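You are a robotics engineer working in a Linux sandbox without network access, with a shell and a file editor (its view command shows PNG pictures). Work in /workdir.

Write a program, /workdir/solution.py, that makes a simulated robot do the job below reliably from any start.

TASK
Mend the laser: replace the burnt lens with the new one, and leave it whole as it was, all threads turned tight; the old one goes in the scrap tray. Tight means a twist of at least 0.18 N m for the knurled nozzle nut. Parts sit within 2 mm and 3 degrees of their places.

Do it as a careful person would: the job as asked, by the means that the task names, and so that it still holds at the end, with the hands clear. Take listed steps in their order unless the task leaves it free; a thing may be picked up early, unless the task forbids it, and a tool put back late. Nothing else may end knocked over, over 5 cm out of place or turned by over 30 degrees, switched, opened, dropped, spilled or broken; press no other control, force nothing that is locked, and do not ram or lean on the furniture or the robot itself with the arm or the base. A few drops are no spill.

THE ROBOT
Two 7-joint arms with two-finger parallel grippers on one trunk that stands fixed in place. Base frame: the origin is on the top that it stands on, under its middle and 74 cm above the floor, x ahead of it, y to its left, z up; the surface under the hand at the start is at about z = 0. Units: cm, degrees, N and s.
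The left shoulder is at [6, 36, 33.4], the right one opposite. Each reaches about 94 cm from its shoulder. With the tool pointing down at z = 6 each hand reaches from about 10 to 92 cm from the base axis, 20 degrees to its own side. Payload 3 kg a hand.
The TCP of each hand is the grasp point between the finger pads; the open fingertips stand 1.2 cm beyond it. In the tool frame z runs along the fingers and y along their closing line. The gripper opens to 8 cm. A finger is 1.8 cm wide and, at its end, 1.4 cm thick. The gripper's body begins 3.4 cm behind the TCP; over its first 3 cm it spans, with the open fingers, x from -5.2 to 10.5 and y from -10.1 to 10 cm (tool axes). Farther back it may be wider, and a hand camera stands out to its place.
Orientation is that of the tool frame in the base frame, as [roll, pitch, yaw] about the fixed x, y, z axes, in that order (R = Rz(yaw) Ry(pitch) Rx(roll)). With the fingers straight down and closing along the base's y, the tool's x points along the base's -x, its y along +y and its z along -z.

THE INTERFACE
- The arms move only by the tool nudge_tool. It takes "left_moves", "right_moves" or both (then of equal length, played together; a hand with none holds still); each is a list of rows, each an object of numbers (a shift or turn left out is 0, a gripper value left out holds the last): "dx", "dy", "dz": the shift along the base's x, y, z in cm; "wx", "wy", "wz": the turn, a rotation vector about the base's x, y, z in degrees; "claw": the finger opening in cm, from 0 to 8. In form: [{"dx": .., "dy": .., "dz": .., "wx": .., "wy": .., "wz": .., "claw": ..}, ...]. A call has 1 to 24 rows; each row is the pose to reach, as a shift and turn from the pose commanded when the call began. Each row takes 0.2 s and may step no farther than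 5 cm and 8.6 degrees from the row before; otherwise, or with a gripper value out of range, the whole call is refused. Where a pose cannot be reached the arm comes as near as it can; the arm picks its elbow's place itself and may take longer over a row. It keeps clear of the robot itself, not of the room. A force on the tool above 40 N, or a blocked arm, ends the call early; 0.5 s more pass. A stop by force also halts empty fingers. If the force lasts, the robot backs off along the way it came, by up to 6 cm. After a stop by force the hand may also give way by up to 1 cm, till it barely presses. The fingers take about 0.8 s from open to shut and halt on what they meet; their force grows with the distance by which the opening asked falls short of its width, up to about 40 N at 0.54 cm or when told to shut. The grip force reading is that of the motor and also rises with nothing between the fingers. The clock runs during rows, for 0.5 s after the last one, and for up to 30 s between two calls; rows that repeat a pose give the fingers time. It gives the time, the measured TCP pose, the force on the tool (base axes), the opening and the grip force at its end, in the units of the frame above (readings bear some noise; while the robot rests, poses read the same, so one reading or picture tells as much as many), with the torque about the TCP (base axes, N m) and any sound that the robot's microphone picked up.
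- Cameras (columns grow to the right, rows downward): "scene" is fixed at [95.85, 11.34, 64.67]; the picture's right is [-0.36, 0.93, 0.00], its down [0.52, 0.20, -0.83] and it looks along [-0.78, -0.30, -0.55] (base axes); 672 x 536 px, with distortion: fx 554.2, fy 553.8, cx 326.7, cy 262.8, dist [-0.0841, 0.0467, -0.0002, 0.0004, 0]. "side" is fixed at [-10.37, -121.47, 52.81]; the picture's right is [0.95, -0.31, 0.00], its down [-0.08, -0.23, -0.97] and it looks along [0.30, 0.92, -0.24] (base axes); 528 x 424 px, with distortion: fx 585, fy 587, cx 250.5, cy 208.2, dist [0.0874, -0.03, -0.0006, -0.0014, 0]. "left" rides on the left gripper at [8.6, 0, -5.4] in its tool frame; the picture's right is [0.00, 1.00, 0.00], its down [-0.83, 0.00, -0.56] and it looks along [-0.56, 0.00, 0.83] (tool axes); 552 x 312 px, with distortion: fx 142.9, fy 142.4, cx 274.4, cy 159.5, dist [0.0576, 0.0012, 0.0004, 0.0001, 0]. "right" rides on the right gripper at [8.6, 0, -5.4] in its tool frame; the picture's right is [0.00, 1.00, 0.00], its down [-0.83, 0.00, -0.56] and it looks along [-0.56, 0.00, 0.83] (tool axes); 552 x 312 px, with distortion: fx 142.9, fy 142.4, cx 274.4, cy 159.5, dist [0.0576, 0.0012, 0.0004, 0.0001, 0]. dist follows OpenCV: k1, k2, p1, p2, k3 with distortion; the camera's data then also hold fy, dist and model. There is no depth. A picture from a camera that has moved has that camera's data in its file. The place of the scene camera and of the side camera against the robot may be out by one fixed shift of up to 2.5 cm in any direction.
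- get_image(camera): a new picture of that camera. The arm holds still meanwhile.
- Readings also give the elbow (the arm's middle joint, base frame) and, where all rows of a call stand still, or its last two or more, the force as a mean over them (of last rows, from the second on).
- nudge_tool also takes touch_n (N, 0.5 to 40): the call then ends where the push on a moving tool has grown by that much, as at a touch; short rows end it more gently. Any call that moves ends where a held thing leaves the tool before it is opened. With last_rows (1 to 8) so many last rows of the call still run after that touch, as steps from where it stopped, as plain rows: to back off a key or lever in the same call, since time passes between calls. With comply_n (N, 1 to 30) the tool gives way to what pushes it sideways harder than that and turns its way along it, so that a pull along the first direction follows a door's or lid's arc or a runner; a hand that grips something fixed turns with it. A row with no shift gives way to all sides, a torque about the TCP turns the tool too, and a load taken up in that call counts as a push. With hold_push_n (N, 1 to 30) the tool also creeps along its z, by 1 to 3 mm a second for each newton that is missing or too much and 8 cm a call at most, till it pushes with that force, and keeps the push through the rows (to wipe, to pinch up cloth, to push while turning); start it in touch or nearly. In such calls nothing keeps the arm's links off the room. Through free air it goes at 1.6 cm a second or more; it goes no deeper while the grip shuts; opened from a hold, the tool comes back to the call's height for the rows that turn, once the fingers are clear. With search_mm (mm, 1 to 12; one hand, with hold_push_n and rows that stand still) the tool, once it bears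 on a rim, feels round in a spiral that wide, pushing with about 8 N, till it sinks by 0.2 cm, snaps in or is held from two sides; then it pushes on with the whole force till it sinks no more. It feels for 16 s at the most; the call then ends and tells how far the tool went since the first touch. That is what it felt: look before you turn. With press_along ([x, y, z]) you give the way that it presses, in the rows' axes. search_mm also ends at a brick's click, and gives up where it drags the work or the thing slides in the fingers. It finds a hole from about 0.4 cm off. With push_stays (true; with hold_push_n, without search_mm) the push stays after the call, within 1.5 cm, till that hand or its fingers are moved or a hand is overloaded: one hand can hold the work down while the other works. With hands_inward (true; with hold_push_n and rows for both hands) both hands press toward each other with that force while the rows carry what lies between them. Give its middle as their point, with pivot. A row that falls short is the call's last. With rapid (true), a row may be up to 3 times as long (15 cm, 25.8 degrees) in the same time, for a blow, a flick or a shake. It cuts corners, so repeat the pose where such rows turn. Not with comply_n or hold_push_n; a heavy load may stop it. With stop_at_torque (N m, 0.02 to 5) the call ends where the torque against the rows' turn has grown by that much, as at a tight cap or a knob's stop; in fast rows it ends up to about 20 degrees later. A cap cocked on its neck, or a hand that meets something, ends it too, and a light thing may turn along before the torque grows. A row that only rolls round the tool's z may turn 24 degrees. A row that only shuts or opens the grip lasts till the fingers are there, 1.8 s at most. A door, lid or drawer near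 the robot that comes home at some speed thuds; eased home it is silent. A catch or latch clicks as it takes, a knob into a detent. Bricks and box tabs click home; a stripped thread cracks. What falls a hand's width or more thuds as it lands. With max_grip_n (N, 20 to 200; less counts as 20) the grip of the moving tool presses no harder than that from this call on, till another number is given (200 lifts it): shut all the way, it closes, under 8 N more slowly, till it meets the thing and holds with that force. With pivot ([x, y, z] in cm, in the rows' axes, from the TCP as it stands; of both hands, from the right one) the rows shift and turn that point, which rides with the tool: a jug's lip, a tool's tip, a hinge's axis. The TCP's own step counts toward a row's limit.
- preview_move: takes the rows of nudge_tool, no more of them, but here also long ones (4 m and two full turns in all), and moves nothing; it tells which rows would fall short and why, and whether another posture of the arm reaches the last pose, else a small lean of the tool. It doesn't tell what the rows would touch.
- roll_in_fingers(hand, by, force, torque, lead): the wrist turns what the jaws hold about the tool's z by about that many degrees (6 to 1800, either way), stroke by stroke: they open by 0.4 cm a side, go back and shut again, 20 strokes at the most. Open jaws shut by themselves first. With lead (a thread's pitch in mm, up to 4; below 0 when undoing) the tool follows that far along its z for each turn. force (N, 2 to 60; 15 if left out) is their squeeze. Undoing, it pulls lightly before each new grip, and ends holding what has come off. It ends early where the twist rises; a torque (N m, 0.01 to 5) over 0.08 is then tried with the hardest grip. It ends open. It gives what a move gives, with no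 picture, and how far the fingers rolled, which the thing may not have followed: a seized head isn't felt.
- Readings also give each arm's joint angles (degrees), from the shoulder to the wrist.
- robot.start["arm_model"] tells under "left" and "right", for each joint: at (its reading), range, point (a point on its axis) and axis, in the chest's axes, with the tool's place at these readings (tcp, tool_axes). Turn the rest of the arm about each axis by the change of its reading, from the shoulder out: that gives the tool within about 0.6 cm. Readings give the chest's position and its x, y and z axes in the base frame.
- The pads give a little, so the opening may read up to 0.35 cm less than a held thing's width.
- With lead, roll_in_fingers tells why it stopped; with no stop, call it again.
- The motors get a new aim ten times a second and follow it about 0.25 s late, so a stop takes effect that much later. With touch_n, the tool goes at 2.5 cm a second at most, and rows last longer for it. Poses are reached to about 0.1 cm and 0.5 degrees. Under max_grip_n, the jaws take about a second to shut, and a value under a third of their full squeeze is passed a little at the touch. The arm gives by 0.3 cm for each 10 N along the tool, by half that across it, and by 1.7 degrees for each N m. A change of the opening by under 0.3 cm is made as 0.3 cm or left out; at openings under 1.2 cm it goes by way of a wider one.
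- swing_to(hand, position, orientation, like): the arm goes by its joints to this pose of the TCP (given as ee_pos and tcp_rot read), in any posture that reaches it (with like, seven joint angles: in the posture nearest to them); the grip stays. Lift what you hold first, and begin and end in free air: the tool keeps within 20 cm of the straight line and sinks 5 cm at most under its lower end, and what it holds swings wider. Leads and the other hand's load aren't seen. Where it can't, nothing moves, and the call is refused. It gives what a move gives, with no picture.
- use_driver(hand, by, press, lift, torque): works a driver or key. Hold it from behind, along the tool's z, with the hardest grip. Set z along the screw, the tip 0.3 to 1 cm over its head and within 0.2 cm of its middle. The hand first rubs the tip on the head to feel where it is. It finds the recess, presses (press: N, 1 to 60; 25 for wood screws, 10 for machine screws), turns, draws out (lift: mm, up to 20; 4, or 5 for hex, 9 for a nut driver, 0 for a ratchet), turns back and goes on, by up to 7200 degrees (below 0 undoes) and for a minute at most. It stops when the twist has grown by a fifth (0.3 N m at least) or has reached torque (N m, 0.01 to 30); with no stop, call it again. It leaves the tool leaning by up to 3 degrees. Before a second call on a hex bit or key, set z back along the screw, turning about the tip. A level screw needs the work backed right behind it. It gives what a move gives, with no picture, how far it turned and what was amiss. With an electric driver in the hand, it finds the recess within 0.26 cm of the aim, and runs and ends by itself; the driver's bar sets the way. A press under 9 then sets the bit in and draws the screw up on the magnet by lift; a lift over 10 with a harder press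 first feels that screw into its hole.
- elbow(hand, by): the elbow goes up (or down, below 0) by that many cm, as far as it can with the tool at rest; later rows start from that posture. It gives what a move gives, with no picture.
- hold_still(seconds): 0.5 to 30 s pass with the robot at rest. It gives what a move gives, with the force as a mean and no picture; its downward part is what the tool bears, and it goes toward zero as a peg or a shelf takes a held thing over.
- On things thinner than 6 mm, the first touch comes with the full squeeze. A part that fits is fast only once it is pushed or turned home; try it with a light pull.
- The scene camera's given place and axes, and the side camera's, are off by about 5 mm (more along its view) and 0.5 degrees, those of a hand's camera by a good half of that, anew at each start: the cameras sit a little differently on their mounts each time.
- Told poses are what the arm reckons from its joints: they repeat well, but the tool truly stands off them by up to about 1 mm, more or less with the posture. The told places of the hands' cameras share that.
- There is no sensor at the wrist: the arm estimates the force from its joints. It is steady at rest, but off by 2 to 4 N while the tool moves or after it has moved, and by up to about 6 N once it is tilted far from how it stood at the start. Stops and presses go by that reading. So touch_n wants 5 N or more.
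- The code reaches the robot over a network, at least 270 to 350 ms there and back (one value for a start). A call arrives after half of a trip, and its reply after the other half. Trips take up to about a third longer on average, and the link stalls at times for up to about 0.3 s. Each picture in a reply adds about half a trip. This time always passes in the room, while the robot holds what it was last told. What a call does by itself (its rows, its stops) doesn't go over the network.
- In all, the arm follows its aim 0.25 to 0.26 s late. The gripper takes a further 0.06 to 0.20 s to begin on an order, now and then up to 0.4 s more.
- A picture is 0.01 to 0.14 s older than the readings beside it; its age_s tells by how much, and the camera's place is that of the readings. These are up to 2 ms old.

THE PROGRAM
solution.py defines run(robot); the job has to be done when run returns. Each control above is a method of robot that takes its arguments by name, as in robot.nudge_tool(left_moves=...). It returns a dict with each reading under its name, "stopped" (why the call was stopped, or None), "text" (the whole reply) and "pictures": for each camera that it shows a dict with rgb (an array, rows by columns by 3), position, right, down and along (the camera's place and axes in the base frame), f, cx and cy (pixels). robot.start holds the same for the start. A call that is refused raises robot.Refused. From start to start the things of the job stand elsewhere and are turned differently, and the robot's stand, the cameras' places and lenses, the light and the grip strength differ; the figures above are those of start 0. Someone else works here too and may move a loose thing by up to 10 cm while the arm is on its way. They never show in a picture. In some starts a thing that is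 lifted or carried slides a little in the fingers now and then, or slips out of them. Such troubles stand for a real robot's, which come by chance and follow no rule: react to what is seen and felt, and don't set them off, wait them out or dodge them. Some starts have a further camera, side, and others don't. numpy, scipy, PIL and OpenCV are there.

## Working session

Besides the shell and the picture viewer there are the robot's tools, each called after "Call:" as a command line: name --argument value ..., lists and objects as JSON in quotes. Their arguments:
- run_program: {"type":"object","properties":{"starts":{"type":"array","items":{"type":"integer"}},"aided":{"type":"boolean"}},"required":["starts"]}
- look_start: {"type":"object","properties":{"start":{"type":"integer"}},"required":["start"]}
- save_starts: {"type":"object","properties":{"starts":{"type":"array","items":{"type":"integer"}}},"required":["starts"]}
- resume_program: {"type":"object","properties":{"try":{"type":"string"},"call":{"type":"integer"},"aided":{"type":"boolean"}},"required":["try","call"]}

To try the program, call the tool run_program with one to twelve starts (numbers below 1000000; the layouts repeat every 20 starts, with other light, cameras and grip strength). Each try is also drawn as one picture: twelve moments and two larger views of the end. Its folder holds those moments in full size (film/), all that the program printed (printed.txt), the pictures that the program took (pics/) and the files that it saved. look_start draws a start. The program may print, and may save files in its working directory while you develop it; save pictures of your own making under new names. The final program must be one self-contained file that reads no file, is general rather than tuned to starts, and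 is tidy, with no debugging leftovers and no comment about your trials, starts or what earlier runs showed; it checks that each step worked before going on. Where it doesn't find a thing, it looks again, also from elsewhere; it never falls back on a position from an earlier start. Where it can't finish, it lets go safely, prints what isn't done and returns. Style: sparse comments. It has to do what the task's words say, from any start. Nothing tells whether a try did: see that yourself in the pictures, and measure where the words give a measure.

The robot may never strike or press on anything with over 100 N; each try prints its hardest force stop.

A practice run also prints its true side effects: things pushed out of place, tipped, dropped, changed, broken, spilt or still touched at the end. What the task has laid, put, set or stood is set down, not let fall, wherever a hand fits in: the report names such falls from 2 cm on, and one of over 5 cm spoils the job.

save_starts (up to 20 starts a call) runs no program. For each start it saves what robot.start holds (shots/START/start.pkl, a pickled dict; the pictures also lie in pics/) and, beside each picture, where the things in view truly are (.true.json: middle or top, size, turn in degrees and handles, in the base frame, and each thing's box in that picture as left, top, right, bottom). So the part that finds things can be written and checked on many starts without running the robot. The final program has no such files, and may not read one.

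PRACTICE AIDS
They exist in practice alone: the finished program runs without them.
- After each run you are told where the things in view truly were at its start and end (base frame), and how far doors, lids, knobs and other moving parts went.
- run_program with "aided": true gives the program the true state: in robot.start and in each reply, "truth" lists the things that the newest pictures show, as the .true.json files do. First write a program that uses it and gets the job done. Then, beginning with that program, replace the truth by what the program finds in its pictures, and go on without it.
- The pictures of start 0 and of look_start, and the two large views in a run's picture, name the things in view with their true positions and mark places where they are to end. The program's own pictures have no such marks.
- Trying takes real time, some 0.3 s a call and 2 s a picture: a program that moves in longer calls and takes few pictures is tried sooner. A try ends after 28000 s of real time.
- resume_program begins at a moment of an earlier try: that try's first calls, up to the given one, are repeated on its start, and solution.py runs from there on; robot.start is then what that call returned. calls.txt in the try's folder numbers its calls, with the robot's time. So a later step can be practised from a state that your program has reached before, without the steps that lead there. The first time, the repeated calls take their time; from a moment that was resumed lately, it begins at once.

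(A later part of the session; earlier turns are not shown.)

```bash
cd /workdir && cat src/a_head.py src/b_shapes.py src/d_room.py
```

```text
"""Replace the burnt lens of the laser head: take it apart, swap the lens, rebuild it, tighten it.

Lengths are in cm, angles in degrees; poses are 4x4 matrices in the base frame.
"""
from collections import namedtuple
from contextlib import suppress
from itertools import chain, islice, product

import cv2
import numpy as np
from scipy import ndimage
from scipy.spatial.transform import Rotation

inv, norm = np.linalg.inv, np.linalg.norm

# The laser head, measured from the middle of its foot.
LENS_Z, RING_Z, PLATE_Z, NUT_Z = 6.0, 7.3, 9.0, 9.8
STUD_YS, STUD_TOP = (-5.5, 5.5), 11.2
PITCH, THREAD_DEPTH = 0.1, 0.63
TRAY_FLOOR = 0.4

ABOVE_NOZZLE = 12.15  # the TCP's height at a nut; it keeps the palm off the nozzle's tip
NUT_OPENING = 3.25  # any wider, and a finger brushes the nozzle as the wrist rolls
MIN_LEAN = -22  # any farther, and the hand's camera meets the table
TIGHT = 0.2  # N m

ALL_EDGES = "top bottom sides"


# ---------------------------------------------------------------- poses

def pose(xyz=(0, 0, 0), turn=(0, 0, 0)):
    T = np.eye(4)
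    T[:3, :3] = Rotation.from_rotvec(turn, degrees=True).as_matrix()
    T[:3, 3] = xyz
    return T


def upright(xyz, yaw=0.0):
    return pose(xyz, (0, 0, yaw))


def tool_pose(xyz, yaw, lean=0.0):
    """Fingers down. At yaw 0 they close along y, with the camera on the -x side."""
    return upright(xyz, yaw) @ pose(turn=(0, 180 + lean, 0))


def raised(T, dz):
    return pose((0, 0, dz)) @ T


def backed(T, dz):
    """A tool pose drawn back by dz in height, slanting the way that the tool leans."""
    return pose(dz * np.r_[-0.75 * T[:2, 2], 1]) @ T


def apply(T, points):
    return np.asarray(points, float) @ T[:3, :3].T + T[:3, 3]


def turn_between(A, B):
    return Rotation.from_matrix(B[:3, :3] @ A[:3, :3].T).as_rotvec(degrees=True)


def yaw_of(T):
    return np.degrees(np.arctan2(-T[0, 1], T[1, 1]))


def tilt_of(T):
    return np.degrees(np.arccos(np.clip(T[2, 2], -1, 1)))


def righting_lean(held):
    """The tool's lean at which a thing with this pose in the tool frame stands upright."""
    return wrap(np.degrees(np.arctan2(held[0, 2], -held[2, 2])) - 60) + 60


def alike(A, B):
    return norm((A - B)[:3, 3]) < 3 and norm(turn_between(A, B)) < 11 + 14 * (abs(A[2, 2] - B[2, 2]) < 0.01)


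def wrap(angle):
    return (angle + 180) % 360 - 180


def grid(xs, ys, zs):
    axes = np.meshgrid(xs, ys, zs, indexing="ij")
    return np.stack(axes, -1).reshape(-1, 3).astype(float)


def circle(r, z, n=16, y=0.0):
    a = np.arange(n) * 2 * np.pi / n
    return np.c_[r * np.cos(a), y + r * np.sin(a), np.full(n, z)]


# ---------------------------------------------------------------- shapes

class Solid:
    def contains(self, P, grow=0.0):
        return self.overshoot(P).max(-1) < grow

    def distance(self, P):
        q = self.overshoot(P)
        return norm(np.maximum(q, 0), axis=-1) + np.minimum(q.max(-1), 0)


class Box(Solid):
    def __init__(self, lo, hi, edges="top"):
        self.lo, self.hi, self.edges = np.minimum(lo, hi), np.maximum(lo, hi), edges

    def overshoot(self, P):
        return np.maximum(self.lo - P, P - self.hi)

    def skin(self, spacing):
        P = grid(*(np.linspace(a, b, int((b - a) / spacing) + 2) for a, b in zip(self.lo, self.hi)))
        return P[~self.contains(P, -0.01)]

    def outline(self, eye, edges):
        """Points and tangents along the rims."""
        for z in [self.hi[2]] * ("top" in edges) + [self.lo[2]] * ("bottom" in edges):
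            for k in (0, 1):
                along = np.arange(self.lo[k] + 0.4, self.hi[k] - 0.3, 0.3)
                for side in (self.lo, self.hi):
                    P = np.tile([side[0], side[1], z], (len(along), 1)).astype(float)
                    P[:, k] = along
                    yield P, np.tile(np.eye(3)[k], (len(along), 1))


class Round(Solid):
    """An upright cylinder or cone, with an optional bore."""

    def __init__(self, z0, z1, r0, r1=None, y=0.0, bore=0.0, edges=ALL_EDGES):
        self.z0, self.z1, self.r0, self.r1 = z0, z1, r0, r0 if r1 is None else r1
        self.y, self.bore, self.edges = y, bore, edges
        self.lo, self.hi = np.array([-r0, y - r0, z0]), np.array([r0, y + r0, z1])

    def radius(self, z):
        return np.interp(z, (self.z0, self.z1), (self.r0, self.r1))

    def overshoot(self, P):
        z = P[..., 2]
        return np.stack([np.hypot(P[..., 0], P[..., 1] - self.y) - self.radius(z),
                         np.maximum(self.z0 - z, z - self.z1)], -1)

    def skin(self, spacing):
        return np.vstack([circle(self.radius(z), z, int(6.3 * self.r0 / spacing) + 6, self.y)
                          for z in np.linspace(self.z0, self.z1, int((self.z1 - self.z0) / spacing) + 2)])

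    def outline(self, eye, edges):
        rims = [(self.r1, self.z1), (self.bore, self.z1)] * ("top" in edges)
        rims += [(self.r0, self.z0), (self.bore, self.z0)] * ("bottom" in edges)
        for r, z in rims:
            if r:
                P = circle(r, z, int(14 + 24 * r), self.y)
                yield P, np.c_[self.y - P[:, 1], P[:, 0], np.zeros(len(P))] / r
        slope = (self.r1 - self.r0) / (self.z1 - self.z0)
        cos = (self.r0 + slope * (eye[2] - self.z0)) / np.hypot(eye[0], eye[1] - self.y)
        if "sides" in edges and abs(cos) < 0.9:
            h = np.arange(0.2, self.z1 - self.z0 - 0.1, 0.2)[:, None]
            for a in np.arctan2(eye[1] - self.y, eye[0]) + np.arccos(cos) * np.array([1, -1]):
                out = np.array([np.cos(a), np.sin(a), 0])
                up = slope * out + (0, 0, 1)
                yield self.r0 * out + (0, self.y, self.z0) + h * up, np.tile(up, (len(h), 1))


def skin(solids, spacing=1.2):
    return np.vstack([solid.skin(spacing) for solid in solids])


def distance_to(things, points):
    """The signed distance of points from things given as (kind, pose)."""
    return np.min([solid.distance(apply(inv(T), points)) for kind, T in things for solid in kind.solids], 0)


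class Kind:
    """A kind of thing: its solids and its look as (colour, points).

    A loose part is gripped by its waist, with the TCP at grip_z when it stands. Its look is given
    about the waist, and tilts are the ways in which it may come to lie.
    """

    def __init__(self, solids, look, width=0.0, waist=0.0, grip_z=0.0, tilts=(0,)):
        self.solids, self.look, self.width = solids, look, width
        self.waist, self.grip_z, self.tilts = waist, grip_z, tilts
        self.height = max(s.hi[2] for s in solids)
        self.round = all(isinstance(s, Round) for s in solids)


def patch(colour, inner, outer):
    return [(colour, circle(inner, 0.3, 8)), ("not " + colour, circle(outer, 0, 12))]


NUT = Kind([Round(0, 0.65, 0.75, edges=""), Round(0.65, 1.62, 1.28, edges="bottom sides"),
            Round(1.4, 1.62, 1.24, bore=0.35, edges="top")],
           patch("black", 0.7, 2.2), 2.6, 1.1, 1.75, (0, 44, 90, 180))
RING = Kind([Round(0, 0.6, 2.05, bore=1.5, edges=""), Round(0.6, 1.7, 2.6, bore=1.5)],
            patch("blue", 2.05, 3.8), 5.2, 1.15, 2.0, (0, 45, 90, 180))
LENS = Kind([Round(0, 1.9, 2.6, bore=2.1, edges="top sides")],
            patch("glass", 1.2, 3.2) + [("steel", circle(2.35, 0.8, 12))], 5.2, 0.95, 1.97, (0, 30, 90))
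BURNT = Kind([Round(0, 1.9, 2.6, bore=2.0, edges="top sides")],
             patch("soot", 1.2, 3.6), 5.2, 0.95, 1.97, (0, 30, 90))
PLATE = Kind([Box((-2.7, -6.9, 0), (2.7, 6.9, 0.8)), Round(0.8, 3.1, 1.57, edges="sides"),
              Round(3.1, 6.03, 1.57, 0.63, edges="top sides")],
             patch("copper", 0.8, 4.0), 3.2, 2.6, 2.9, (0, 112))
TRAY = Kind([Box((5.1 * s, -6.5, 0), (5.5 * s, 6.5, 2.8)) for s in (-1, 1)]
            + [Box((-5.5, 6.1 * s, 0), (5.5, 6.5 * s, 2.8)) for s in (-1, 1)]
            + [Box((-5.5, -6.5, 0), (5.5, 6.5, TRAY_FLOOR), "")],
            [("red", grid((-4.6, -2, 2, 4.6), (-5.6, -2, 2, 5.6), 2.6)),
             ("table", np.r_[grid((-6.8, 6.8), (-5, 0, 5), 2), grid((-4, 0, 4), (-7.8, 7.8), 2)])])
BODY = Kind([Box((-6, -10, 0), (6, 10, 0.8)), Box((-4, -7, 0), (4, 7, 6), ""),
             Box((-3.2, -8.2, 0), (3.2, 8.2, 4), ""), Box((4, -1.9, 0), (10.1, 1.9, 5.2), ""),
             Box((10, -1.3, 0), (11.7, 1.3, 4.7), ""), Round(6, 6.6, 3.25, edges="")]
            + [Round(6, STUD_TOP, 0.5, y=y, edges="") for y in STUD_YS], [])
HEAD = Kind(BODY.solids + [Round(6, 9, 2.6, edges="")],
            [("copper", circle(0.7, 12.5, 8)),
             ("dim", np.vstack([circle(0.8, 11.4, 8, y) for y in STUD_YS])),
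             ("steel", grid((-2.1, 2.1), (-3.6, -2.6, 2.6, 3.6), 9.8)),
             ("steel", grid((-5.3, 5.3), (-9.3, 9.3), 0.8)),
             ("yellow", grid((10.4, 11), (-0.4, 0.4), 3.6))])
PLATE_PLACE = pose((0, 0, PLATE_Z))
NUT_PLACES = [pose((0, y, NUT_Z)) for y in STUD_YS]
WHOLE_HEAD = [(HEAD, np.eye(4)), (PLATE, PLATE_PLACE)] + [(NUT, p) for p in NUT_PLACES]


def fingers(opening):
    y = opening / 2
    return [box for s in (-1, 1) for box in (
        Box((-0.95, s * (y - 0.05), -1.0), (0.95, s * (y + 1.45), 1.2)),
        Box((-1.05, s * (y + 0.3), -2.0), (1.05, s * (y + 2.2), -0.4)),
        Box((-1.1, s * (y + 0.3), -3.4), (1.1, s * (y + 2.7), -1.6)))]


PALM = [Box((-3.2, -10.2, -12), (3.2, 10.2, -3.4)), Box((-5.3, -2.2, -9), (0, 2.2, -4.5))]
HAND_CAMERA = [Box((6.8, -1.8, -9), (11, 1.8, -4.5)), Box((3, -1, -12), (9, 1, -7))]
HAND_SKIN = np.r_[skin(PALM + HAND_CAMERA), skin([Round(-30, -12, 6.5)], 3)]
WRIST_SKIN = np.r_[skin([Round(-24, 6, 7.2)], 3),
                   apply(pose(turn=(90, 0, 0)), skin([Round(-13, 13, 5.5)], 3))]


# ---------------------------------------------------------------- free space

class Room:
    """Where the table is bare, and how far any point is from the things on it."""

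    CELL, FAR, TALLEST = 0.5, 3.0, 27.0
    CORNER, SHAPE = np.array([-15.0, -75.0, 0.0]), (180, 256, 68)
    LEFT_LIMIT = 52.0  # a wall may stand just beyond the left shoulder
    NEAR_SIDE = 45.0  # a camera farther out may see in under things that lean back

    def __init__(self):
        self.bare = np.zeros(self.SHAPE[:2], bool)
        self.axes = [c + self.CELL * np.arange(n) for c, n in zip(self.CORNER, self.SHAPE)]
        self.leeway = None
        self.distance = self.wary_distance = np.broadcast_to(self.axes[2] - self.TALLEST, self.SHAPE)

    def note(self, view):
        floor = grid(self.axes[0], self.axes[1], 0)
        table, seen = view.sample(view.colours["table"], floor)
        eye = view.frame()[:3, 3]
        steep = norm(floor[:, :2] - eye[:2], axis=1) < 2.2 * eye[2]
        if eye[0] < self.NEAR_SIDE:
            self.bare |= ((table > 0.5) & seen & steep).reshape(self.bare.shape)

    def build(self, things, explained):
        """things are obstacles; whatever else hides the table, explained aside, is taken as a mound.

        The table behind a broad thing does not count as free.
        In the wary map the mounds ahead of the robot are broader and steep at their left and right.
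        """
        known = np.full(self.SHAPE, self.FAR, np.float32)
        covered = np.zeros(self.SHAPE[:2], bool)
        for (kind, T), in_the_way in [(t, True) for t in things] + [(t, False) for t in explained]:
            P = apply(T, skin(kind.solids))
            near = [np.nonzero((a > lo - self.FAR) & (a < hi + self.FAR))[0]
                    for a, lo, hi in zip(self.axes, P.min(0), P.max(0))]
            d = distance_to([(kind, T)], grid(*(a[i] for a, i in zip(self.axes, near))))
            d = d.reshape([len(i) for i in near])
            covered[np.ix_(*near[:2])] |= (d < 0.2).any(2)
            if in_the_way:
                known[np.ix_(*near)] = np.minimum(known[np.ix_(*near)], d)
        spread = ndimage.distance_transform_edt
        level = self.bare | (spread(~covered) * self.CELL < 1.6)
        labels = ndimage.label(ndimage.binary_opening(level, iterations=2))[0]
        unknown = ndimage.binary_opening(labels != np.bincount(labels.ravel())[1:].argmax() + 1)
        ahead = self.axes[0][:, None] > 20
        unknown |= np.maximum.accumulate(ndimage.binary_opening(unknown & ahead, np.ones((6, 56))))
        self.leeway = (spread(~unknown) - spread(unknown)) * self.CELL
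        self.distance = np.minimum(np.minimum(known, self.mounds(self.leeway)),
                                   self.LEFT_LIMIT - self.axes[1][:, None])
        broad = ndimage.maximum_filter(unknown & ahead, (1, 13))
        leeway = (spread(~broad) - spread(broad, sampling=(1, 6))) * self.CELL
        self.wary_distance = np.minimum(self.distance, self.mounds(leeway))

    def mounds(self, leeway):
        s, z = leeway[..., None], self.axes[2]
        return np.maximum(np.maximum(s, z - self.TALLEST), (z - 2.5 + 1.8 * s) / np.hypot(1, 1.8))

    def lookup(self, field, points):
        index = np.moveaxis((points - self.CORNER) / self.CELL, -1, 0)[:field.ndim]
        return ndimage.map_coordinates(field, index, order=1, mode="nearest")

    def clearance(self, points, wary=False):
        """The least distance over the last axis of points."""
        return self.lookup(self.wary_distance if wary else self.distance, points).min(-1)

    def deep_in_mound(self, points):
        return self.lookup(self.leeway, points) < -3.5
```

```bash
cd /workdir && cat src/c_vision.py src/z_debug.py x12.py ed.py /tmp/c.sh
```

```text
# ---------------------------------------------------------------- seeing

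def ramp(v, zero, one):
    return np.clip((v - zero) / (one - zero), 0, 1)


def camera_pose(picture):
    T = np.eye(4)
    T[:3] = np.array([picture[k] for k in ("right", "down", "along", "position")]).T
    return T


class Camera:
    """A hand camera: its told place on the tool, the error of that, and the table's colour in it."""

    def __init__(self, mount):
        self.mount = mount
        self.error = np.zeros(6)
        self.table = None


class View:
    def __init__(self, picture, camera, opening):
        self.camera, self.opening = camera, opening
        self.told = camera_pose(picture)
        self.tool = self.told @ inv(camera.mount)
        self.focal = np.array([picture["f"], picture.get("fy", picture["f"])])
        self.centre = np.array([picture["cx"], picture["cy"]])
        self.dist = picture.get("dist", np.zeros(5))
        self.rgb = cv2.GaussianBlur(picture["rgb"].astype(np.float32), (0, 0), 0.7)
        self.size = np.array(self.rgb.shape[1::-1])
        self.open = self._unhidden()
        self.colours = self._colours()

    def frame(self):
        return self.told @ pose(self.camera.error[:3], self.camera.error[3:])

    def project(self, points):
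        c = apply(inv(self.frame()), points)
        x, y = np.moveaxis(c[..., :2] / np.maximum(c[..., 2:], 1e-3), -1, 0).clip(-4, 4)
        k1, k2, p1, p2, k3 = self.dist
        r2 = x * x + y * y
        g = 1 + r2 * (k1 + r2 * (k2 + r2 * k3))
        u = x * g + 2 * p1 * x * y + p2 * (r2 + 2 * x * x)
        v = y * g + 2 * p2 * x * y + p1 * (r2 + 2 * y * y)
        return np.where(c[..., 2:] > 0.5, np.stack([u, v], -1) * self.focal + self.centre, -99)

    def sample(self, image, points):
        """The image's values at these points, and which of them are in sight."""
        uv = np.rint(self.project(points)).astype(int)
        u, v = np.moveaxis(np.clip(uv, 0, self.size - 1), -1, 0)
        return image[v, u], self.open[v, u]

    def _unhidden(self):
        mask = np.zeros(self.rgb.shape[:2], np.uint8)
        mask[3:int(0.87 * self.size[1]), 3:-3] = 1
        for box in fingers(self.opening):
            corners = self.project(apply(self.tool, grid(*zip(box.lo, box.hi))))
            cv2.fillConvexPoly(mask, cv2.convexHull(np.rint(corners).astype(np.int32)), 0)
        return cv2.erode(mask, np.ones((5, 5), np.uint8)) > 0

    def _colours(self):
        """Soft colour classes, taken relative to the table top."""
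        log = np.log(self.rgb + 6)
        f = np.dstack([log[..., 0] - log[..., 1], log[..., 2] - log[..., 1], log[..., 1]])
        if self.camera.table is None:
            values, seen = self.sample(f, grid(np.arange(5, 50, 1.5), np.arange(-35, 35, 1.5), 0))
            close = norm(values[seen, None, :2] - values[seen, :2], axis=-1) < 0.08
            self.camera.table = np.median(values[seen][close[close.sum(1).argmax()]], axis=0)
        alike = self.open & (norm((f - self.camera.table)[..., :2], axis=-1) < 0.13)
        table = np.median(f[alike], axis=0) if alike.mean() > 0.05 else self.camera.table
        red, blue, light = np.moveaxis(f - table, -1, 0)
        grey = ramp(red, 0.08, 0.2) * ramp(red, 0.8, 0.6) * ramp(abs(blue + 0.02), 0.28, 0.18)
        colours = {
            "table": ramp(abs(red), 0.19, 0.11) * ramp(abs(blue), 0.13, 0.07)
            * ramp(light, -1.2, -0.8) * ramp(light, 0.45, 0.3),
            "steel": grey * ramp(light, -0.45, -0.05),
            "dim": ramp(light, 0.1, -0.5),
            "black": ramp(light, -0.45, -0.8) * ramp(red, 0.6, 0.45) * ramp(blue, 0.3, 0.18),
            "glass": ramp(blue - 0.15 * red, 0.04, 0.1) * ramp(blue, 0.4, 0.25) * ramp(light, -0.7, -0.4),
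            "soot": ramp(red, 0.3, 0.4) * ramp(red, 1.0, 0.8) * ramp(blue, -0.035, -0.08)
            * ramp(light, 0.3, 0.0),
            "blue": ramp(blue, 0.25, 0.45),
            "red": ramp(red, 0.9, 1.2) * ramp(blue, -0.3, -0.15),
            "copper": ramp(red, 0.35, 0.5) * ramp(blue, -0.1, -0.22) * ramp(blue, -0.9, -0.7),
            "yellow": ramp(blue, -0.2, -0.5),
        }
        return {**colours, **{"not " + name: 1 - image for name, image in colours.items()}}

    def nearest_edges(self, uv, normal, reach):
        """Offsets along the normals to the most telling edge, and its weight."""
        steps = np.arange(-reach - 1, reach + 1.01, 0.5)
        at = (uv[:, None] + steps[:, None] * normal[:, None]).astype(np.float32)
        profile = cv2.remap(self.rgb, at[..., 0], at[..., 1], cv2.INTER_CUBIC,
                            borderMode=cv2.BORDER_REPLICATE)
        g = norm(profile[:, 2:] - profile[:, :-2], axis=-1)
        peaks = (g[:, 1:-1] >= g[:, :-2]) & (g[:, 1:-1] > g[:, 2:])
        merit = peaks * np.sqrt(g[:, 1:-1]) * np.exp(-(steps[2:-2] / reach) ** 2)
        k, rows = merit.argmax(1), np.arange(len(uv))
        a, b, c = g[rows, k], g[rows, k + 1], g[rows, k + 2]
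        offset = steps[k + 2] + 0.25 * (c - a) / np.maximum(2 * b - a - c, 1e-3)
        return offset.clip(-reach, reach), peaks[rows, k] * ramp(b, 3, 20)


def likeness(views, look, centres, yaw=0.0):
    """How well the pictures match a look placed at each centre, from 0 to 1."""
    scores = []
    for colour, points in look:
        P = centres[:, None] + apply(upright((0, 0, 0), yaw), points)
        total, count = 0.0, 0.0
        for view in views:
            values, seen = view.sample(view.colours[colour], P)
            total, count = total + (values * seen).mean(1), count + seen.mean(1)
        scores.append(total / np.maximum(count, 0.75))
    return np.prod(np.array(scores) + 0.02, axis=0) ** (1 / len(scores))


def search(views, kind, around, radius):
    """The best upright pose of the head or the tray near a point, and its likeness."""
    offsets = np.arange(-radius, radius + 0.01, 0.4)
    centres = grid(around[0] + offsets, around[1] + offsets, 0)
    colour, points = kind.look[0]
    centres = centres[np.argsort(-likeness(views, [(colour, points[::2])], centres))[:1200]]
    turns = np.arange(0, 360, 4)
    scores = np.array([likeness(views, kind.look, centres, yaw) for yaw in turns])
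    i, j = np.nonzero(scores >= scores.max() - 0.02)
    best = np.unravel_index(scores.argmax(), scores.shape)
    near = (norm(centres[j] - centres[best[1]], axis=1) < 2) & (abs(i - best[0]) < 4)
    return upright(centres[j[near]].mean(0), turns[i[near]].mean()), scores.max()


def patches(views, kind, centres):
    """Where among centres a part of this kind seems to lie, the likeliest place first."""
    scores = likeness(views, kind.look, centres) if views else np.zeros(0)
    while scores.max(initial=0) > 0.45:
        apart = norm(centres - centres[scores.argmax()], axis=1)
        yield centres[(apart < 1.5) & (scores > scores.max() - 0.05)].mean(0)
        scores[apart < 4] = 0


def visible_outline(view, pieces, T, others):
    """Outline points and tangents, in the frame T, of pieces given as (kind, pose in T)."""
    eye = view.frame()[:3, 3]
    points, tangents = [], []
    for kind, place in pieces:
        fallen = tilt_of(T @ place) > 25
        for solid in kind.solids:
            for P, D in solid.outline(apply(inv(T @ place), eye), ALL_EDGES if fallen else solid.edges):
                points.append(apply(place, P))
                tangents.append(D @ place[:3, :3].T)
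    points, tangents = np.vstack(points), np.vstack(tangents)
    P = apply(T, points)
    seen = view.sample(view.open, P)[1]
    rays = (eye - P) / norm(eye - P, axis=1, keepdims=True)
    marched = P[:, None] + np.r_[0.15:2:0.15, 2:18:0.4][:, None] * rays[:, None]
    for kind, place in [(k, T @ p) for k, p in pieces] + list(others):
        Q = apply(inv(place), marched)
        lo, hi = Q.min(0), Q.max(0)
        for solid in kind.solids:
            steps = np.all((hi > solid.lo) & (lo < solid.hi), axis=1)
            seen &= ~solid.contains(Q[:, steps], -0.02).any(1)
    return points[seen], tangents[seen]


Fit = namedtuple("Fit", "pose support")
ON_TABLE, LOOSE = (1, 1, 1e-3, 1e-3, 1e-3, 10), (1, 1, 1, 20, 20, 20)


def fit(views, pieces, start, slack=ON_TABLE, others=(), calibrate=False, reaches=(5, 3, 2, 1.5, 1.5)):
    """Move a model until its outline lies on the pictures' edges.

    slack gives the expected error of start along and about its own axes. With calibrate the
    camera's mounting error is solved for as well.
    """
    camera = views[0].camera
    spread = np.r_[slack, (0.3, 0.3, 0.3, 0.4, 0.4, 0.4) if calibrate else ()]
    x = np.r_[np.zeros(6), camera.error if calibrate else ()]

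    def placed(x):
        if calibrate:
            camera.error = x[6:]
        return start @ pose(x[:3], x[3:6])

    for reach in reaches:
        T, matches = placed(x), []
        for view in views:
            P, D = visible_outline(view, pieces, T, others)
            if len(P):
                uv = view.project(apply(T, P))
                normal = (view.project(apply(T, P + 0.02 * D)) - uv)[:, ::-1] * (1, -1)
                normal /= norm(normal, axis=1, keepdims=True) + 1e-9
                offset, weight = view.nearest_edges(uv, normal, reach)
                matches.append((view, P, normal, uv + offset[:, None] * normal, weight))
        if sum(len(m[1]) for m in matches) < 12:
            return Fit(start, 0.0)
        weight = np.concatenate([m[4] for m in matches])

        def misses(x):
            T = placed(x)
            return np.concatenate([((view.project(apply(T, P)) - edge) * normal).sum(1)
                                   for view, P, normal, edge, _ in matches])

        r = misses(x)
        J = np.array([misses(x + 1e-3 * e) - r for e in np.eye(len(x))]).T / 1e-3
        step = np.zeros(len(x))
        for _ in range(8):
            w = weight / (1 + ((r + J @ step) / (0.3 * reach)) ** 2)
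            H = J.T @ (J * w[:, None]) + np.diag(spread ** -2.0)
            step = -np.linalg.solve(H, J.T @ (w * r) + x / spread ** 2)
        x = x + step
    return Fit(placed(x), np.mean((abs(misses(x)) < 0.8) & (weight > 0.1)))


def fit_lying(views, kind, centre, things):
    """The pose of a part that lies near centre, any way up, on the table or on things."""
    points = skin(kind.solids, 0.5)

    def attempt(place, start, slack, **options):
        frame, support = fit(views, [(kind, place)], start, slack, **options)
        P = apply(frame @ place, points)
        gap = min(P[:, 2].min(), distance_to(things, P).min())
        support *= -0.6 < gap < 1.0
        merit = support - 0.6 * np.clip(abs(gap) - 0.2, 0, 0.5) + 0.08 * (slack is ON_TABLE)
        return merit, support, place, frame, slack

    around = centre + grid(*[np.arange(-3, 3.1, 0.4)] * 3)
    around = around[around[:, 2] > 0]
    scores = likeness(views, [(kind.look[0][0], np.zeros((1, 3)))], around)
    bulk = around[scores > scores.max() - 0.15].mean(0)
    rough = []
    for tilt in kind.tilts:
        place = pose(turn=(0, tilt, 0)) @ pose((0, 0, -kind.waist))
        lying_z = -apply(place, points)[:, 2].min()
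        symmetric = kind.round and tilt % 180 == 0
        starts = [(centre + (0, 0, dz), LOOSE) for dz in ((-1, 0, 1) if symmetric else (0,))]
        starts += [(np.r_[at[:2], lying_z], ON_TABLE) for at in (centre, bulk) if centre[2] < 5]
        for yaw in [0] if symmetric else np.arange(0, 360, 30 if kind.round else 22.5):
            rough += [attempt(place, upright(at, yaw), slack, reaches=(7, 5, 3, 2)) for at, slack in starts]
    fine = [attempt(*a[2:], others=things, reaches=(3, 3, 2, 2, 1.5, 1.5))
            for a in sorted(rough, key=lambda a: a[0])[-8:]]
    _, support, place, frame, _ = max(fine, key=lambda a: a[0])
    return Fit(frame @ place, support)



# ======== development wrapper
import pickle, time, traceback, sys
np.set_printoptions(precision=2, suppress=True, linewidth=200)
LOG = open('log.txt', 'w'); CALLS = open('calls.pkl', 'wb'); STATE = {'n': 0, 'truth': None, 'clock': 0, 'k': 0}
def log(*a):
    print(f"[{STATE['clock']:.0f}|{STATE['k']}]", *a, file=LOG, flush=True)
def where():
    f = sys._getframe(2); out = []
    while f and len(out) < 3:
        if f.f_code.co_name not in ('nudge', 'slide', 'fly', 'call', '_call', 'g', '<lambda>'): out.append(f.f_code.co_name)
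        f = f.f_back
    return '<'.join(out)
_c0 = Arm.call
def _call(self, name, **kw):
    w = where(); before = (self.tool, self.reading('joint angles'))
    try: _c0(self, name, **kw)
    finally:
        pickle.dump((self.side, name, kw, before, self.tool, self.reading('joint angles'), self.reading('elbow'), self.stopped), CALLS); CALLS.flush()
        STATE['k'] += 1
        r = self.readings; STATE['clock'] = r['clock']; T = self.tool
        extra = [l for l in r['text'].split('\n') if not l.startswith(('left_', 'right_', 'left j', 'right j', 'chest', 'clock', 'stopped', 'head pan', 'stops so far'))]
        log('  ', self.side[0], w, T[:3, 3], 'yaw %.1f tilt %.1f' % (wrap(yaw_of(T)), 180 - tilt_of(T)), 'F', self.reading('contact_force'), 'Tz', self.reading('wrist_torque')[2], 'w', self.opening, 'g', self.reading('gripper_force'), 'q1,3,7', *[round(self.reading('joint angles')[i]) for i in (0, 2, 6)], 'el', np.round(self.reading('elbow')).astype(int), (self.stopped or '').split('; the commanded')[0][:110], extra or '')
Arm.call = _call
_cf = Arm.can_follow
def can_follow(self, w):
    ok = _cf(self, w); STATE['k'] += 1
    log('   preview', self.side[0], w[-1][:3, 3], 'yaw %.0f tilt %.0f' % (wrap(yaw_of(w[-1])), 180 - tilt_of(w[-1])), ok); return ok
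Arm.can_follow = can_follow
def look(self):
    reply = self.robot.get_image(camera=self.side); STATE['k'] += 1
    p = reply['pictures'][self.side]; STATE['n'] += 1; STATE['truth'] = reply.get('truth')
    pickle.dump(dict(picture=p, tool=self.tool, mount=self.camera.mount.copy(), side=self.side, parts=[(q.pose, q.fitted) for q in STATE['job'].parts], tag=STATE.get('tag'), opening=self.opening, error=self.camera.error, table=self.camera.table, held=self.held, truth=reply.get('truth'), part=self.part and self.part.name, where=where(), head=STATE['job'].head), open(f"v{STATE['n']:03d}.pkl", 'wb'))
    self.learn_bias(np.array(p['position']))
    T = camera_pose(p) @ inv(self.camera.mount)
    log('look', STATE['n'], where(), 'lag', T[:3, 3] - self.tool[:3, 3], *[f'true held {apply(inv(T), c)} tilt {ti}' for c, _, ti in (tru(self.part.name) if self.part else []) if norm(apply(inv(T), c)) < 4])
    return View(p, self.camera, self.opening)
Arm.look = look
def tru(name):
    key = {'nozzle nut': 'knurled nozzle nut', 'new lens': 'lens'}.get(name, name)
    return [(t['centre'], t['yaw'], t['tilt']) for t in (STATE['truth'] or []) if t['name'] == key and 'centre' in t] or ''
_fit = fit
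def fit(views, pieces, start, *a, **k):
    f = _fit(views, pieces, start, *a, **k); d = inv(start) @ f.pose; w = where()
    if not w.startswith(('attempt', '<listcomp><follow', 'follow')):
        log('   fit', w, 'at', (f.pose @ pieces[0][1])[:3, 3], 'd', d[:3, 3], turn_between(np.eye(4), d), 'support %.2f' % f.support, *(['cam', views[0].camera.error] if k.get('calibrate') else []))
    return f
_fl = fit_lying
def fit_lying(views, kind, centre, things):
    f = _fl(views, kind, centre, things); log('   lying', centre, '->', apply(f.pose, (0, 0, kind.height / 2)), 'tilt %.0f support %.2f' % (tilt_of(f.pose), f.support)); return f
_search = search
def search(*a, **k):
    T, s = _search(*a, **k); log('   search', T[:3, 3], 'yaw %.0f score %.2f' % (yaw_of(T), s)); return T, s
def spy(name):
    f = getattr(Job, name)
    def g(self, *a, **k):
        part = next((x for x in a if isinstance(x, Part)), None); nm = part.name if part else ''
        if name in ('take', 'recover', 'hunt', 'relay'): log('==', name, nm)
        t = time.process_time(); r = f(self, *a, **k)
        if name in ('measure_grip', 'follow', 'is_seated', 'examine'):
            log('->', name, nm, r, *(['held', self.arm.held[:3, 3], 'tilt %.1f' % (180 - tilt_of(self.arm.held))] if name == 'measure_grip' else [part.pose[:3, 3]] if part.pose is not None else []), tru(nm))
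        if name.startswith('plan'): log('->', name, nm, r is not None, 'cpu %.1f' % (time.process_time() - t))
        return r
    setattr(Job, name, g)
for n_ in ('take', 'recover', 'hunt', 'measure_grip', 'follow', 'examine', 'is_seated', 'plan_pick', 'plan_spot', 'plan_discard'): spy(n_)
_init = Job.__init__
def init(self, robot): _init(self, robot); STATE['job'] = self
Job.__init__ = init
_print = print
def print(*a, **k):
    if 'file' not in k: log('!!', *a)
    _print(*a, **k)


def run(robot):
    RUN, N, STEP = open('/workdir/v/resume.txt').read().split(); N = int(N); RUN = '/workdir/runs/' + RUN
    base = pickle.load(open(f"/workdir/shots/{int(RUN.split('start')[1]) % 20}/start.pkl", 'rb'))
    start = dict(robot.start); start['arm_model'] = base['arm_model']
    start['pictures'] = {s: robot.get_image(camera=s)['pictures'][s] for s in ('left', 'right')}
    class Proxy:
        def __getattr__(self, k): return start if k == 'start' else getattr(robot, k)
    job = Job(Proxy())
    for n in range(1, N + 1):
        d = pickle.load(open(f'{RUN}/v{n:03d}.pkl', 'rb')); arm = job.arms[d['side'] == 'right']
        arm.camera.mount, arm.camera.error, arm.camera.table = d['mount'], np.array(d['error']), d['table']
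        job.room.note(View(d['picture'], arm.camera, d['opening']))
    job.arm = arm
    import re
    line = [l for l in open(RUN + '/log.txt') if 'calibrate<survey' in l][0]
    helper = max(job.arms, key=lambda arm: abs(arm.radius(d['head'][:3, 3]) - 50))
    helper.camera.error = np.array([float(x) for x in line.split('cam [')[1].split(']')[0].split()])
    for arm in job.arms:
        arm.bias = np.array(start['pictures'][arm.side]['position']) - apply(arm.tool, arm.camera.mount[:3, 3])
    Arm.learn_bias = lambda self, eye: None
    job.head = d['head']; job.main = min(job.arms, key=lambda arm: abs(arm.radius(job.head[:3, 3]) - 50))
    for p, (T, f) in zip(job.parts, d['parts']): p.pose, p.fitted = T, f
    _, action, part = job.steps()[int(STEP)]
    job.hunt(part)
    try: job.persist(action, part); print('step done')
    except GiveUp as e: print('GiveUp', e)
    job.let_go()
def sub(f,a,b,c=1):
    f={'a':'src/a_head.py','b':'src/b_shapes.py','c':'src/c_vision.py','d':'src/d_room.py','e':'src/e_arm.py','f':'src/f_job.py','z':'src/z_debug.py'}.get(f,f)
    s=open(f).read(); assert s.count(a)>=1,(f,a)
    if c==1: assert s.count(a)==1,('many',f,a)
    open(f,'w').write(s.replace(a,b))
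#!/bin/bash
# run, first call, last call, width
awk -v a=$2 -v b=$3 '{s=$1; sub(/.*\|/,"",s); sub(/\].*/,"",s); if (s+0>=a && s+0<=b) print}' /workdir/runs/$1/log.txt | grep -v 'preview.*False\|straighten\|ghten<tr\|\] look \|settle<\|<genexpr>\|roll<swivel\|travel<overviews\|preview' | sed -e 's/ Tz [-0-9.]*//' -e 's/ g [0-9.]* / /' -e 's/(the readings are from.*//' -e 's/stopped in row/row/' -e 's/the force on the tool//' -e 's/ el \[[^]]*\]//' -e 's/^\[[0-9]*|/[/' -e 's/  */ /g' -e 's/ q1,3,7 [-0-9]* [-0-9]* [-0-9]*//' -e 's/ changed by as much as was asked/ touch/' -e 's/ (left hand)//' -e 's/ (right hand)//' | cut -c1-${4:-200}
```

```bash
cd /workdir && cat src/e_arm.py
```

```text
# ---------------------------------------------------------------- arms

class Mishap(Exception):
    """A step went wrong in a way that another attempt may mend."""


class Hemmed(Mishap):
    """The arm itself, not its hand, kept a move from being made."""


class GiveUp(Exception):
    pass


class Arm:
    REST = {"left": (62, 28, 48), "right": (19, -82, 38)}
    EASY_TWIST = {"left": 12, "right": 0}  # of the upper arm; keeps the left elbow off the wall
    STROKE, ROLL_STEP = 285.0, 23.9
    SHOULDER_Z, UPPER_ARM, FOREARM, ELBOW_KINK = 33.4, 32.7, 39.3, 0.21
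    WRIST_BACK, WRIST_ASIDE = 20.7, 8.8

    def __init__(self, robot, side, readings):
        self.robot, self.side, self.readings = robot, side, readings
        model = robot.start["arm_model"][side]
        self.base = np.array(model["point"][0][:2]) + robot.start["chest position"][:2]
        self.wrist_range = model["range"][6]
        self.wrist_sign = -np.sign(np.dot(model["axis"][6], model["tool_axes"][2]))
        self.bias, self.bias_samples = np.zeros(3), []
        self.camera = Camera(inv(self.tool) @ camera_pose(robot.start["pictures"][side]))
        self.part = self.held = self.width = self.stopped = None
        self.blocked_at = []

    def reading(self, name):
        return self.readings[f"{self.side}_{name}"]

    @property
    def tool(self):
        turn = Rotation.from_euler("xyz", self.reading("tcp_rot"), degrees=True)
        return pose(self.bias + self.reading("ee_pos"), turn.as_rotvec(degrees=True))

    @property
    def opening(self):
        return self.reading("grip_width")

    def holding(self):
        return self.part is not None and self.opening > 0.3

    def holds_squarely(self):
        """Whether the fingers close across the waist of the part, at right angles to its axis."""
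        return abs(self.held[1, 2]) < 0.27 and abs(self.width - self.part.kind.width) < 0.35

    def holds_upright(self):
        return self.holds_squarely() and tilt_of(self.held) > 174 and norm(self.held[:2, 3]) < 0.5

    def call(self, name, **arguments):
        reply = getattr(self.robot, name)(**arguments)
        self.readings.update(reply)
        self.stopped = reply["stopped"]
        if self.part and abs(self.opening - self.width) > 0.45:
            self.readings.update(self.robot.hold_still(seconds=1))
            self.width = self.opening
            what = "shifted in the fingers" if self.holding() else "slipped"
            raise Mishap(f"the {self.part.name} {what}")

    def nudge(self, rows, **options):
        self.call("nudge_tool", **{f"{self.side}_moves": rows}, **options)

    def look(self):
        picture = self.robot.get_image(camera=self.side)["pictures"][self.side]
        self.learn_bias(np.array(picture["position"]))
        return View(picture, self.camera, self.opening)

    def learn_bias(self, eye):
        """Split the camera's told place into its mount and a steady bias of the pose readings."""
        self.bias_samples.append(np.c_[np.eye(3), self.tool[:3, :3], eye - self.reading("ee_pos")])
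        rows = np.vstack(self.bias_samples + [0.1 * np.eye(3, 7)])
        x = np.linalg.lstsq(rows[:, :6], rows[:, 6], rcond=None)[0]
        self.bias, self.camera.mount[:3, 3] = x[:3], x[3:]

    def close(self):
        self.nudge([{"claw": 0}], max_grip_n=200)

    def open(self, width):
        self.part = self.held = None
        self.nudge([{"claw": width}])

    def spread(self, width):
        if abs(self.opening - width) > 0.3:
            self.open(width)

    def straighten(self):
        """Undo, with the tool at rest, the twist that turning the hand leaves in the upper arm."""
        twist = np.inf
        while True:
            like = np.array(self.reading("joint angles"))
            before, twist = twist, like[2] - self.EASY_TWIST[self.side]
            if not 18 < abs(twist) < abs(before) - 5:
                return
            like[[0, 2]] += np.clip(twist, -30, 30) * np.array([1, -1])
            try:
                self.call("swing_to", hand=self.side, position=self.tool[:3, 3].tolist(),
                          orientation=list(self.reading("tcp_rot")), like=like.tolist())
            except self.robot.Refused:
                return

    def radius(self, points):
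        return norm(np.asarray(points)[..., :2] - self.base, axis=-1)

    def bearing(self, point):
        return np.degrees(np.arctan2(point[1] - self.base[1], point[0] - self.base[0]))

    def within_reach(self, point):
        """The nearest point on the same bearing where the elbow stays ahead of the shoulder."""
        least = np.interp(point[2], (8, 20, 30, 40), (32, 39, 45, 48))
        radius = self.radius(point)
        return np.r_[self.base + (point[:2] - self.base) * np.clip(radius, least, 70) / radius, point[2]]

    def wrist_at(self, T):
        """The wrist's frame (z along the forearm, y along its hinge) and bend for the tool at T."""
        axis = T[:3, 2]
        centre = flange = T[:3, 3] - self.WRIST_BACK * axis
        for _ in range(3):
            out, rise = self.radius(centre), centre[2] - self.SHOULDER_Z
            span = np.hypot(out, rise)
            sag = (span ** 2 + self.FOREARM ** 2 - self.UPPER_ARM ** 2) / (2 * span * self.FOREARM)
            pitch = np.arctan2(rise, out) - np.arccos(min(sag, 1)) - self.ELBOW_KINK
            frame = upright(centre, self.bearing(centre)) @ pose(turn=(0, 90 - np.degrees(pitch), 0))
            aside = np.cross(axis, frame[:3, 1])
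            centre = flange - self.WRIST_ASIDE * aside / norm(aside)
        x, _, z = axis @ frame[:3, :3]
        return frame, np.degrees(np.arctan2(x, z))

    def span(self, T):
        """How far the wrist is from the shoulder."""
        centre = self.wrist_at(T)[0][:3, 3]
        return np.hypot(self.radius(centre), centre[2] - self.SHOULDER_Z)

    def lifted(self, T, dz):
        """T raised by dz, and moved out and ahead as far as the wrist needs to pass the shoulder."""
        outward = upright((0, 0, 0), self.bearing(T[:3, 3]) / 2)[:3, 0]
        T = raised(T, dz)
        while dz > 0 and self.span(T) < 24:
            T = pose(outward) @ T
        return T

    def wrist_turn(self, goal):
        """The turn about the vertical that leads to goal, and the wrist's room to spare there."""
        turn = wrap(yaw_of(goal) - yaw_of(self.tool)) + np.array([0, -360, 360])
        swing = wrap(self.bearing(goal[:3, 3]) - self.bearing(self.tool[:3, 3]))
        angle = self.reading("joint angles")[6] + self.wrist_sign * (turn - swing)
        spare = np.minimum(angle - self.wrist_range[0], self.wrist_range[1] - angle)
        return turn[spare.argmax()], spare.max()

    def line(self, goal, step, start=None, turn_step=8.0):
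        """Poses on the way to goal, which runs evenly in radius, bearing and height."""
        start = self.tool if start is None else start
        yaw = wrap(yaw_of(goal) - yaw_of(start))
        if abs(yaw) > 10:
            yaw = self.wrist_turn(goal)[0] - self.wrist_turn(start)[0]
        rest = turn_between(start, upright((0, 0, 0), -yaw) @ goal)
        a, b = (np.array([self.radius(T[:3, 3]), np.radians(self.bearing(T[:3, 3])), T[2, 3]])
                for T in (start, goal))
        length = norm((b - a) * (1, max(a[0], b[0]), 1))
        n = int(max(length / step, (abs(yaw) + norm(rest)) / turn_step)) + 1
        poses = []
        for f in np.arange(1, n + 1) / n:
            radius, angle, height = a + f * (b - a)
            T = upright((0, 0, 0), f * yaw) @ pose(turn=f * rest) @ start
            T[:3, 3] = np.r_[self.base + radius * np.array([np.cos(angle), np.sin(angle)]), height]
            poses.append(T)
        return poses

    @staticmethod
    def rows(start, poses):
        rows, last = [], np.zeros(3)
        for T in poses:
            turn = turn_between(start, T)
            other_way = turn * (1 - 360 / max(norm(turn), 1e-6))
            last = min(turn, other_way, key=lambda t: norm(t - last))
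            values = np.r_[T[:3, 3] - start[:3, 3], last].tolist()
            rows.append(dict(zip(("dx", "dy", "dz", "wx", "wy", "wz"), values)))
        return rows

    def can_follow(self, waypoints):
        poses = [self.tool]
        for T in waypoints:
            poses += self.line(T, 15, poses[-1], 60)
        reply = self.robot.preview_move(**{f"{self.side}_moves": self.rows(poses[0], poses[1:25])})
        return "fall short" not in reply["text"]

    def slide(self, goal, step=4.0, **options):
        """Go straight toward goal, as far as nothing stops the hand."""
        poses = [self.tool] + self.line(goal, step) + [goal] * (1 + (step > 1))
        for i in range(0, len(poses) - 1, 20):
            self.nudge(self.rows(poses[i], poses[i + 1:i + 21]), **options)
            if self.stopped:
                return

    def miss(self, goal):
        return norm(goal[:3, 3] - self.tool[:3, 3]) + 0.1 * norm(turn_between(self.tool, goal))

    def move(self, goal, step=4.0, **options):
        for _ in range(2):
            self.slide(goal, step, **options)
            if self.miss(goal) < 0.5:
                return
            if "blocked" in (self.stopped or ""):
                self.blocked_at.append(goal)
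                raise Hemmed(f"the {self.side} arm was blocked")
        if self.stopped:
            raise Mishap(f"the {self.side} hand met something")
        raise Hemmed(f"the {self.side} hand fell short")

    def was_blocked_near(self, T):
        return any(norm((T - at)[:3, 3]) < 8 and norm(turn_between(T, at)) < 30 for at in self.blocked_at)

    def fly(self, goal):
        """Move through free air, minding the posture on the way."""
        for T in self.line(goal, 45, turn_step=125):
            self.move(T, 3.0 if self.part else 4.5)
            self.straighten()

    def settle(self, goal, within=0.04):
        for _ in range(4):
            self.slide(goal, 0.5)
            error = self.tool[:3, 3] - goal[:3, 3]
            if norm(error[:2]) < within and norm(turn_between(self.tool, goal)) < 0.5:
                return

    def lower(self, goal, force=6.0, beyond=0.25):
        """Go down gently until something carries the load; gives the height left above goal."""
        for push in (force, force + 3):
            self.slide(raised(goal, -beyond), 0.15, touch_n=push)
            gap = self.tool[2, 3] - goal[2, 3]
            if gap < 0.12:
                break
        return gap

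    def feel_in(self, goal, within_mm):
        self.nudge([{"dz": 0}] * 3, hold_push_n=8, search_mm=within_mm, press_along=[0, 0, -1])
        return self.tool[2, 3] - goal[2, 3]

    @staticmethod
    def roll_rows(angle, rise=0.0, step=ROLL_STEP):
        n = int(abs(angle) / step) + 1
        return [{"wz": float(angle * k / n), "dz": float(rise * k / n)} for k in range(1, n + 1)]

    def roll(self, angle):
        self.nudge(self.roll_rows(angle))

    def swivel(self, angle):
        """Roll in free air."""
        self.roll(angle)
        self.straighten()

    def wind_up_angle(self, way):
        """The roll to where a whole stroke (way 1: anticlockwise from above) can begin."""
        centred = self.wrist_sign * (np.mean(self.wrist_range) - self.reading("joint angles")[6])
        return centred - way * self.STROKE / 2

    def stroke(self, angle, step=ROLL_STEP, **options):
        """Turn a gripped nut along its thread."""
        start = self.tool
        self.nudge(self.roll_rows(angle, PITCH * angle / 360, step), **options)
        if self.stopped or norm((self.tool - start)[:3, 3]) > 0.6:
            raise Mishap("the hand met something while turning a nut")

    def twist(self):
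        """The torque against a clockwise turn."""
        return self.reading("wrist_torque")[2]

    def regrip(self, way, height):
        """Let go of the nut, wind the wrist up and take the nut again at this height."""
        rows = self.roll_rows(self.wind_up_angle(way), height - self.tool[2, 3])
        self.part = self.held = None
        self.nudge([{"claw": NUT_OPENING}] + rows + [{**rows[-1], "claw": 0}], max_grip_n=200)
        if abs(self.opening - NUT.width) > 0.4:
            raise Mishap("the fingers missed the nut")

    def pulls_free(self, distance):
        start = self.tool
        self.slide(raised(start, distance), 0.15, touch_n=7)
        return self.tool[2, 3] - start[2, 3] > 0.75 * distance
```

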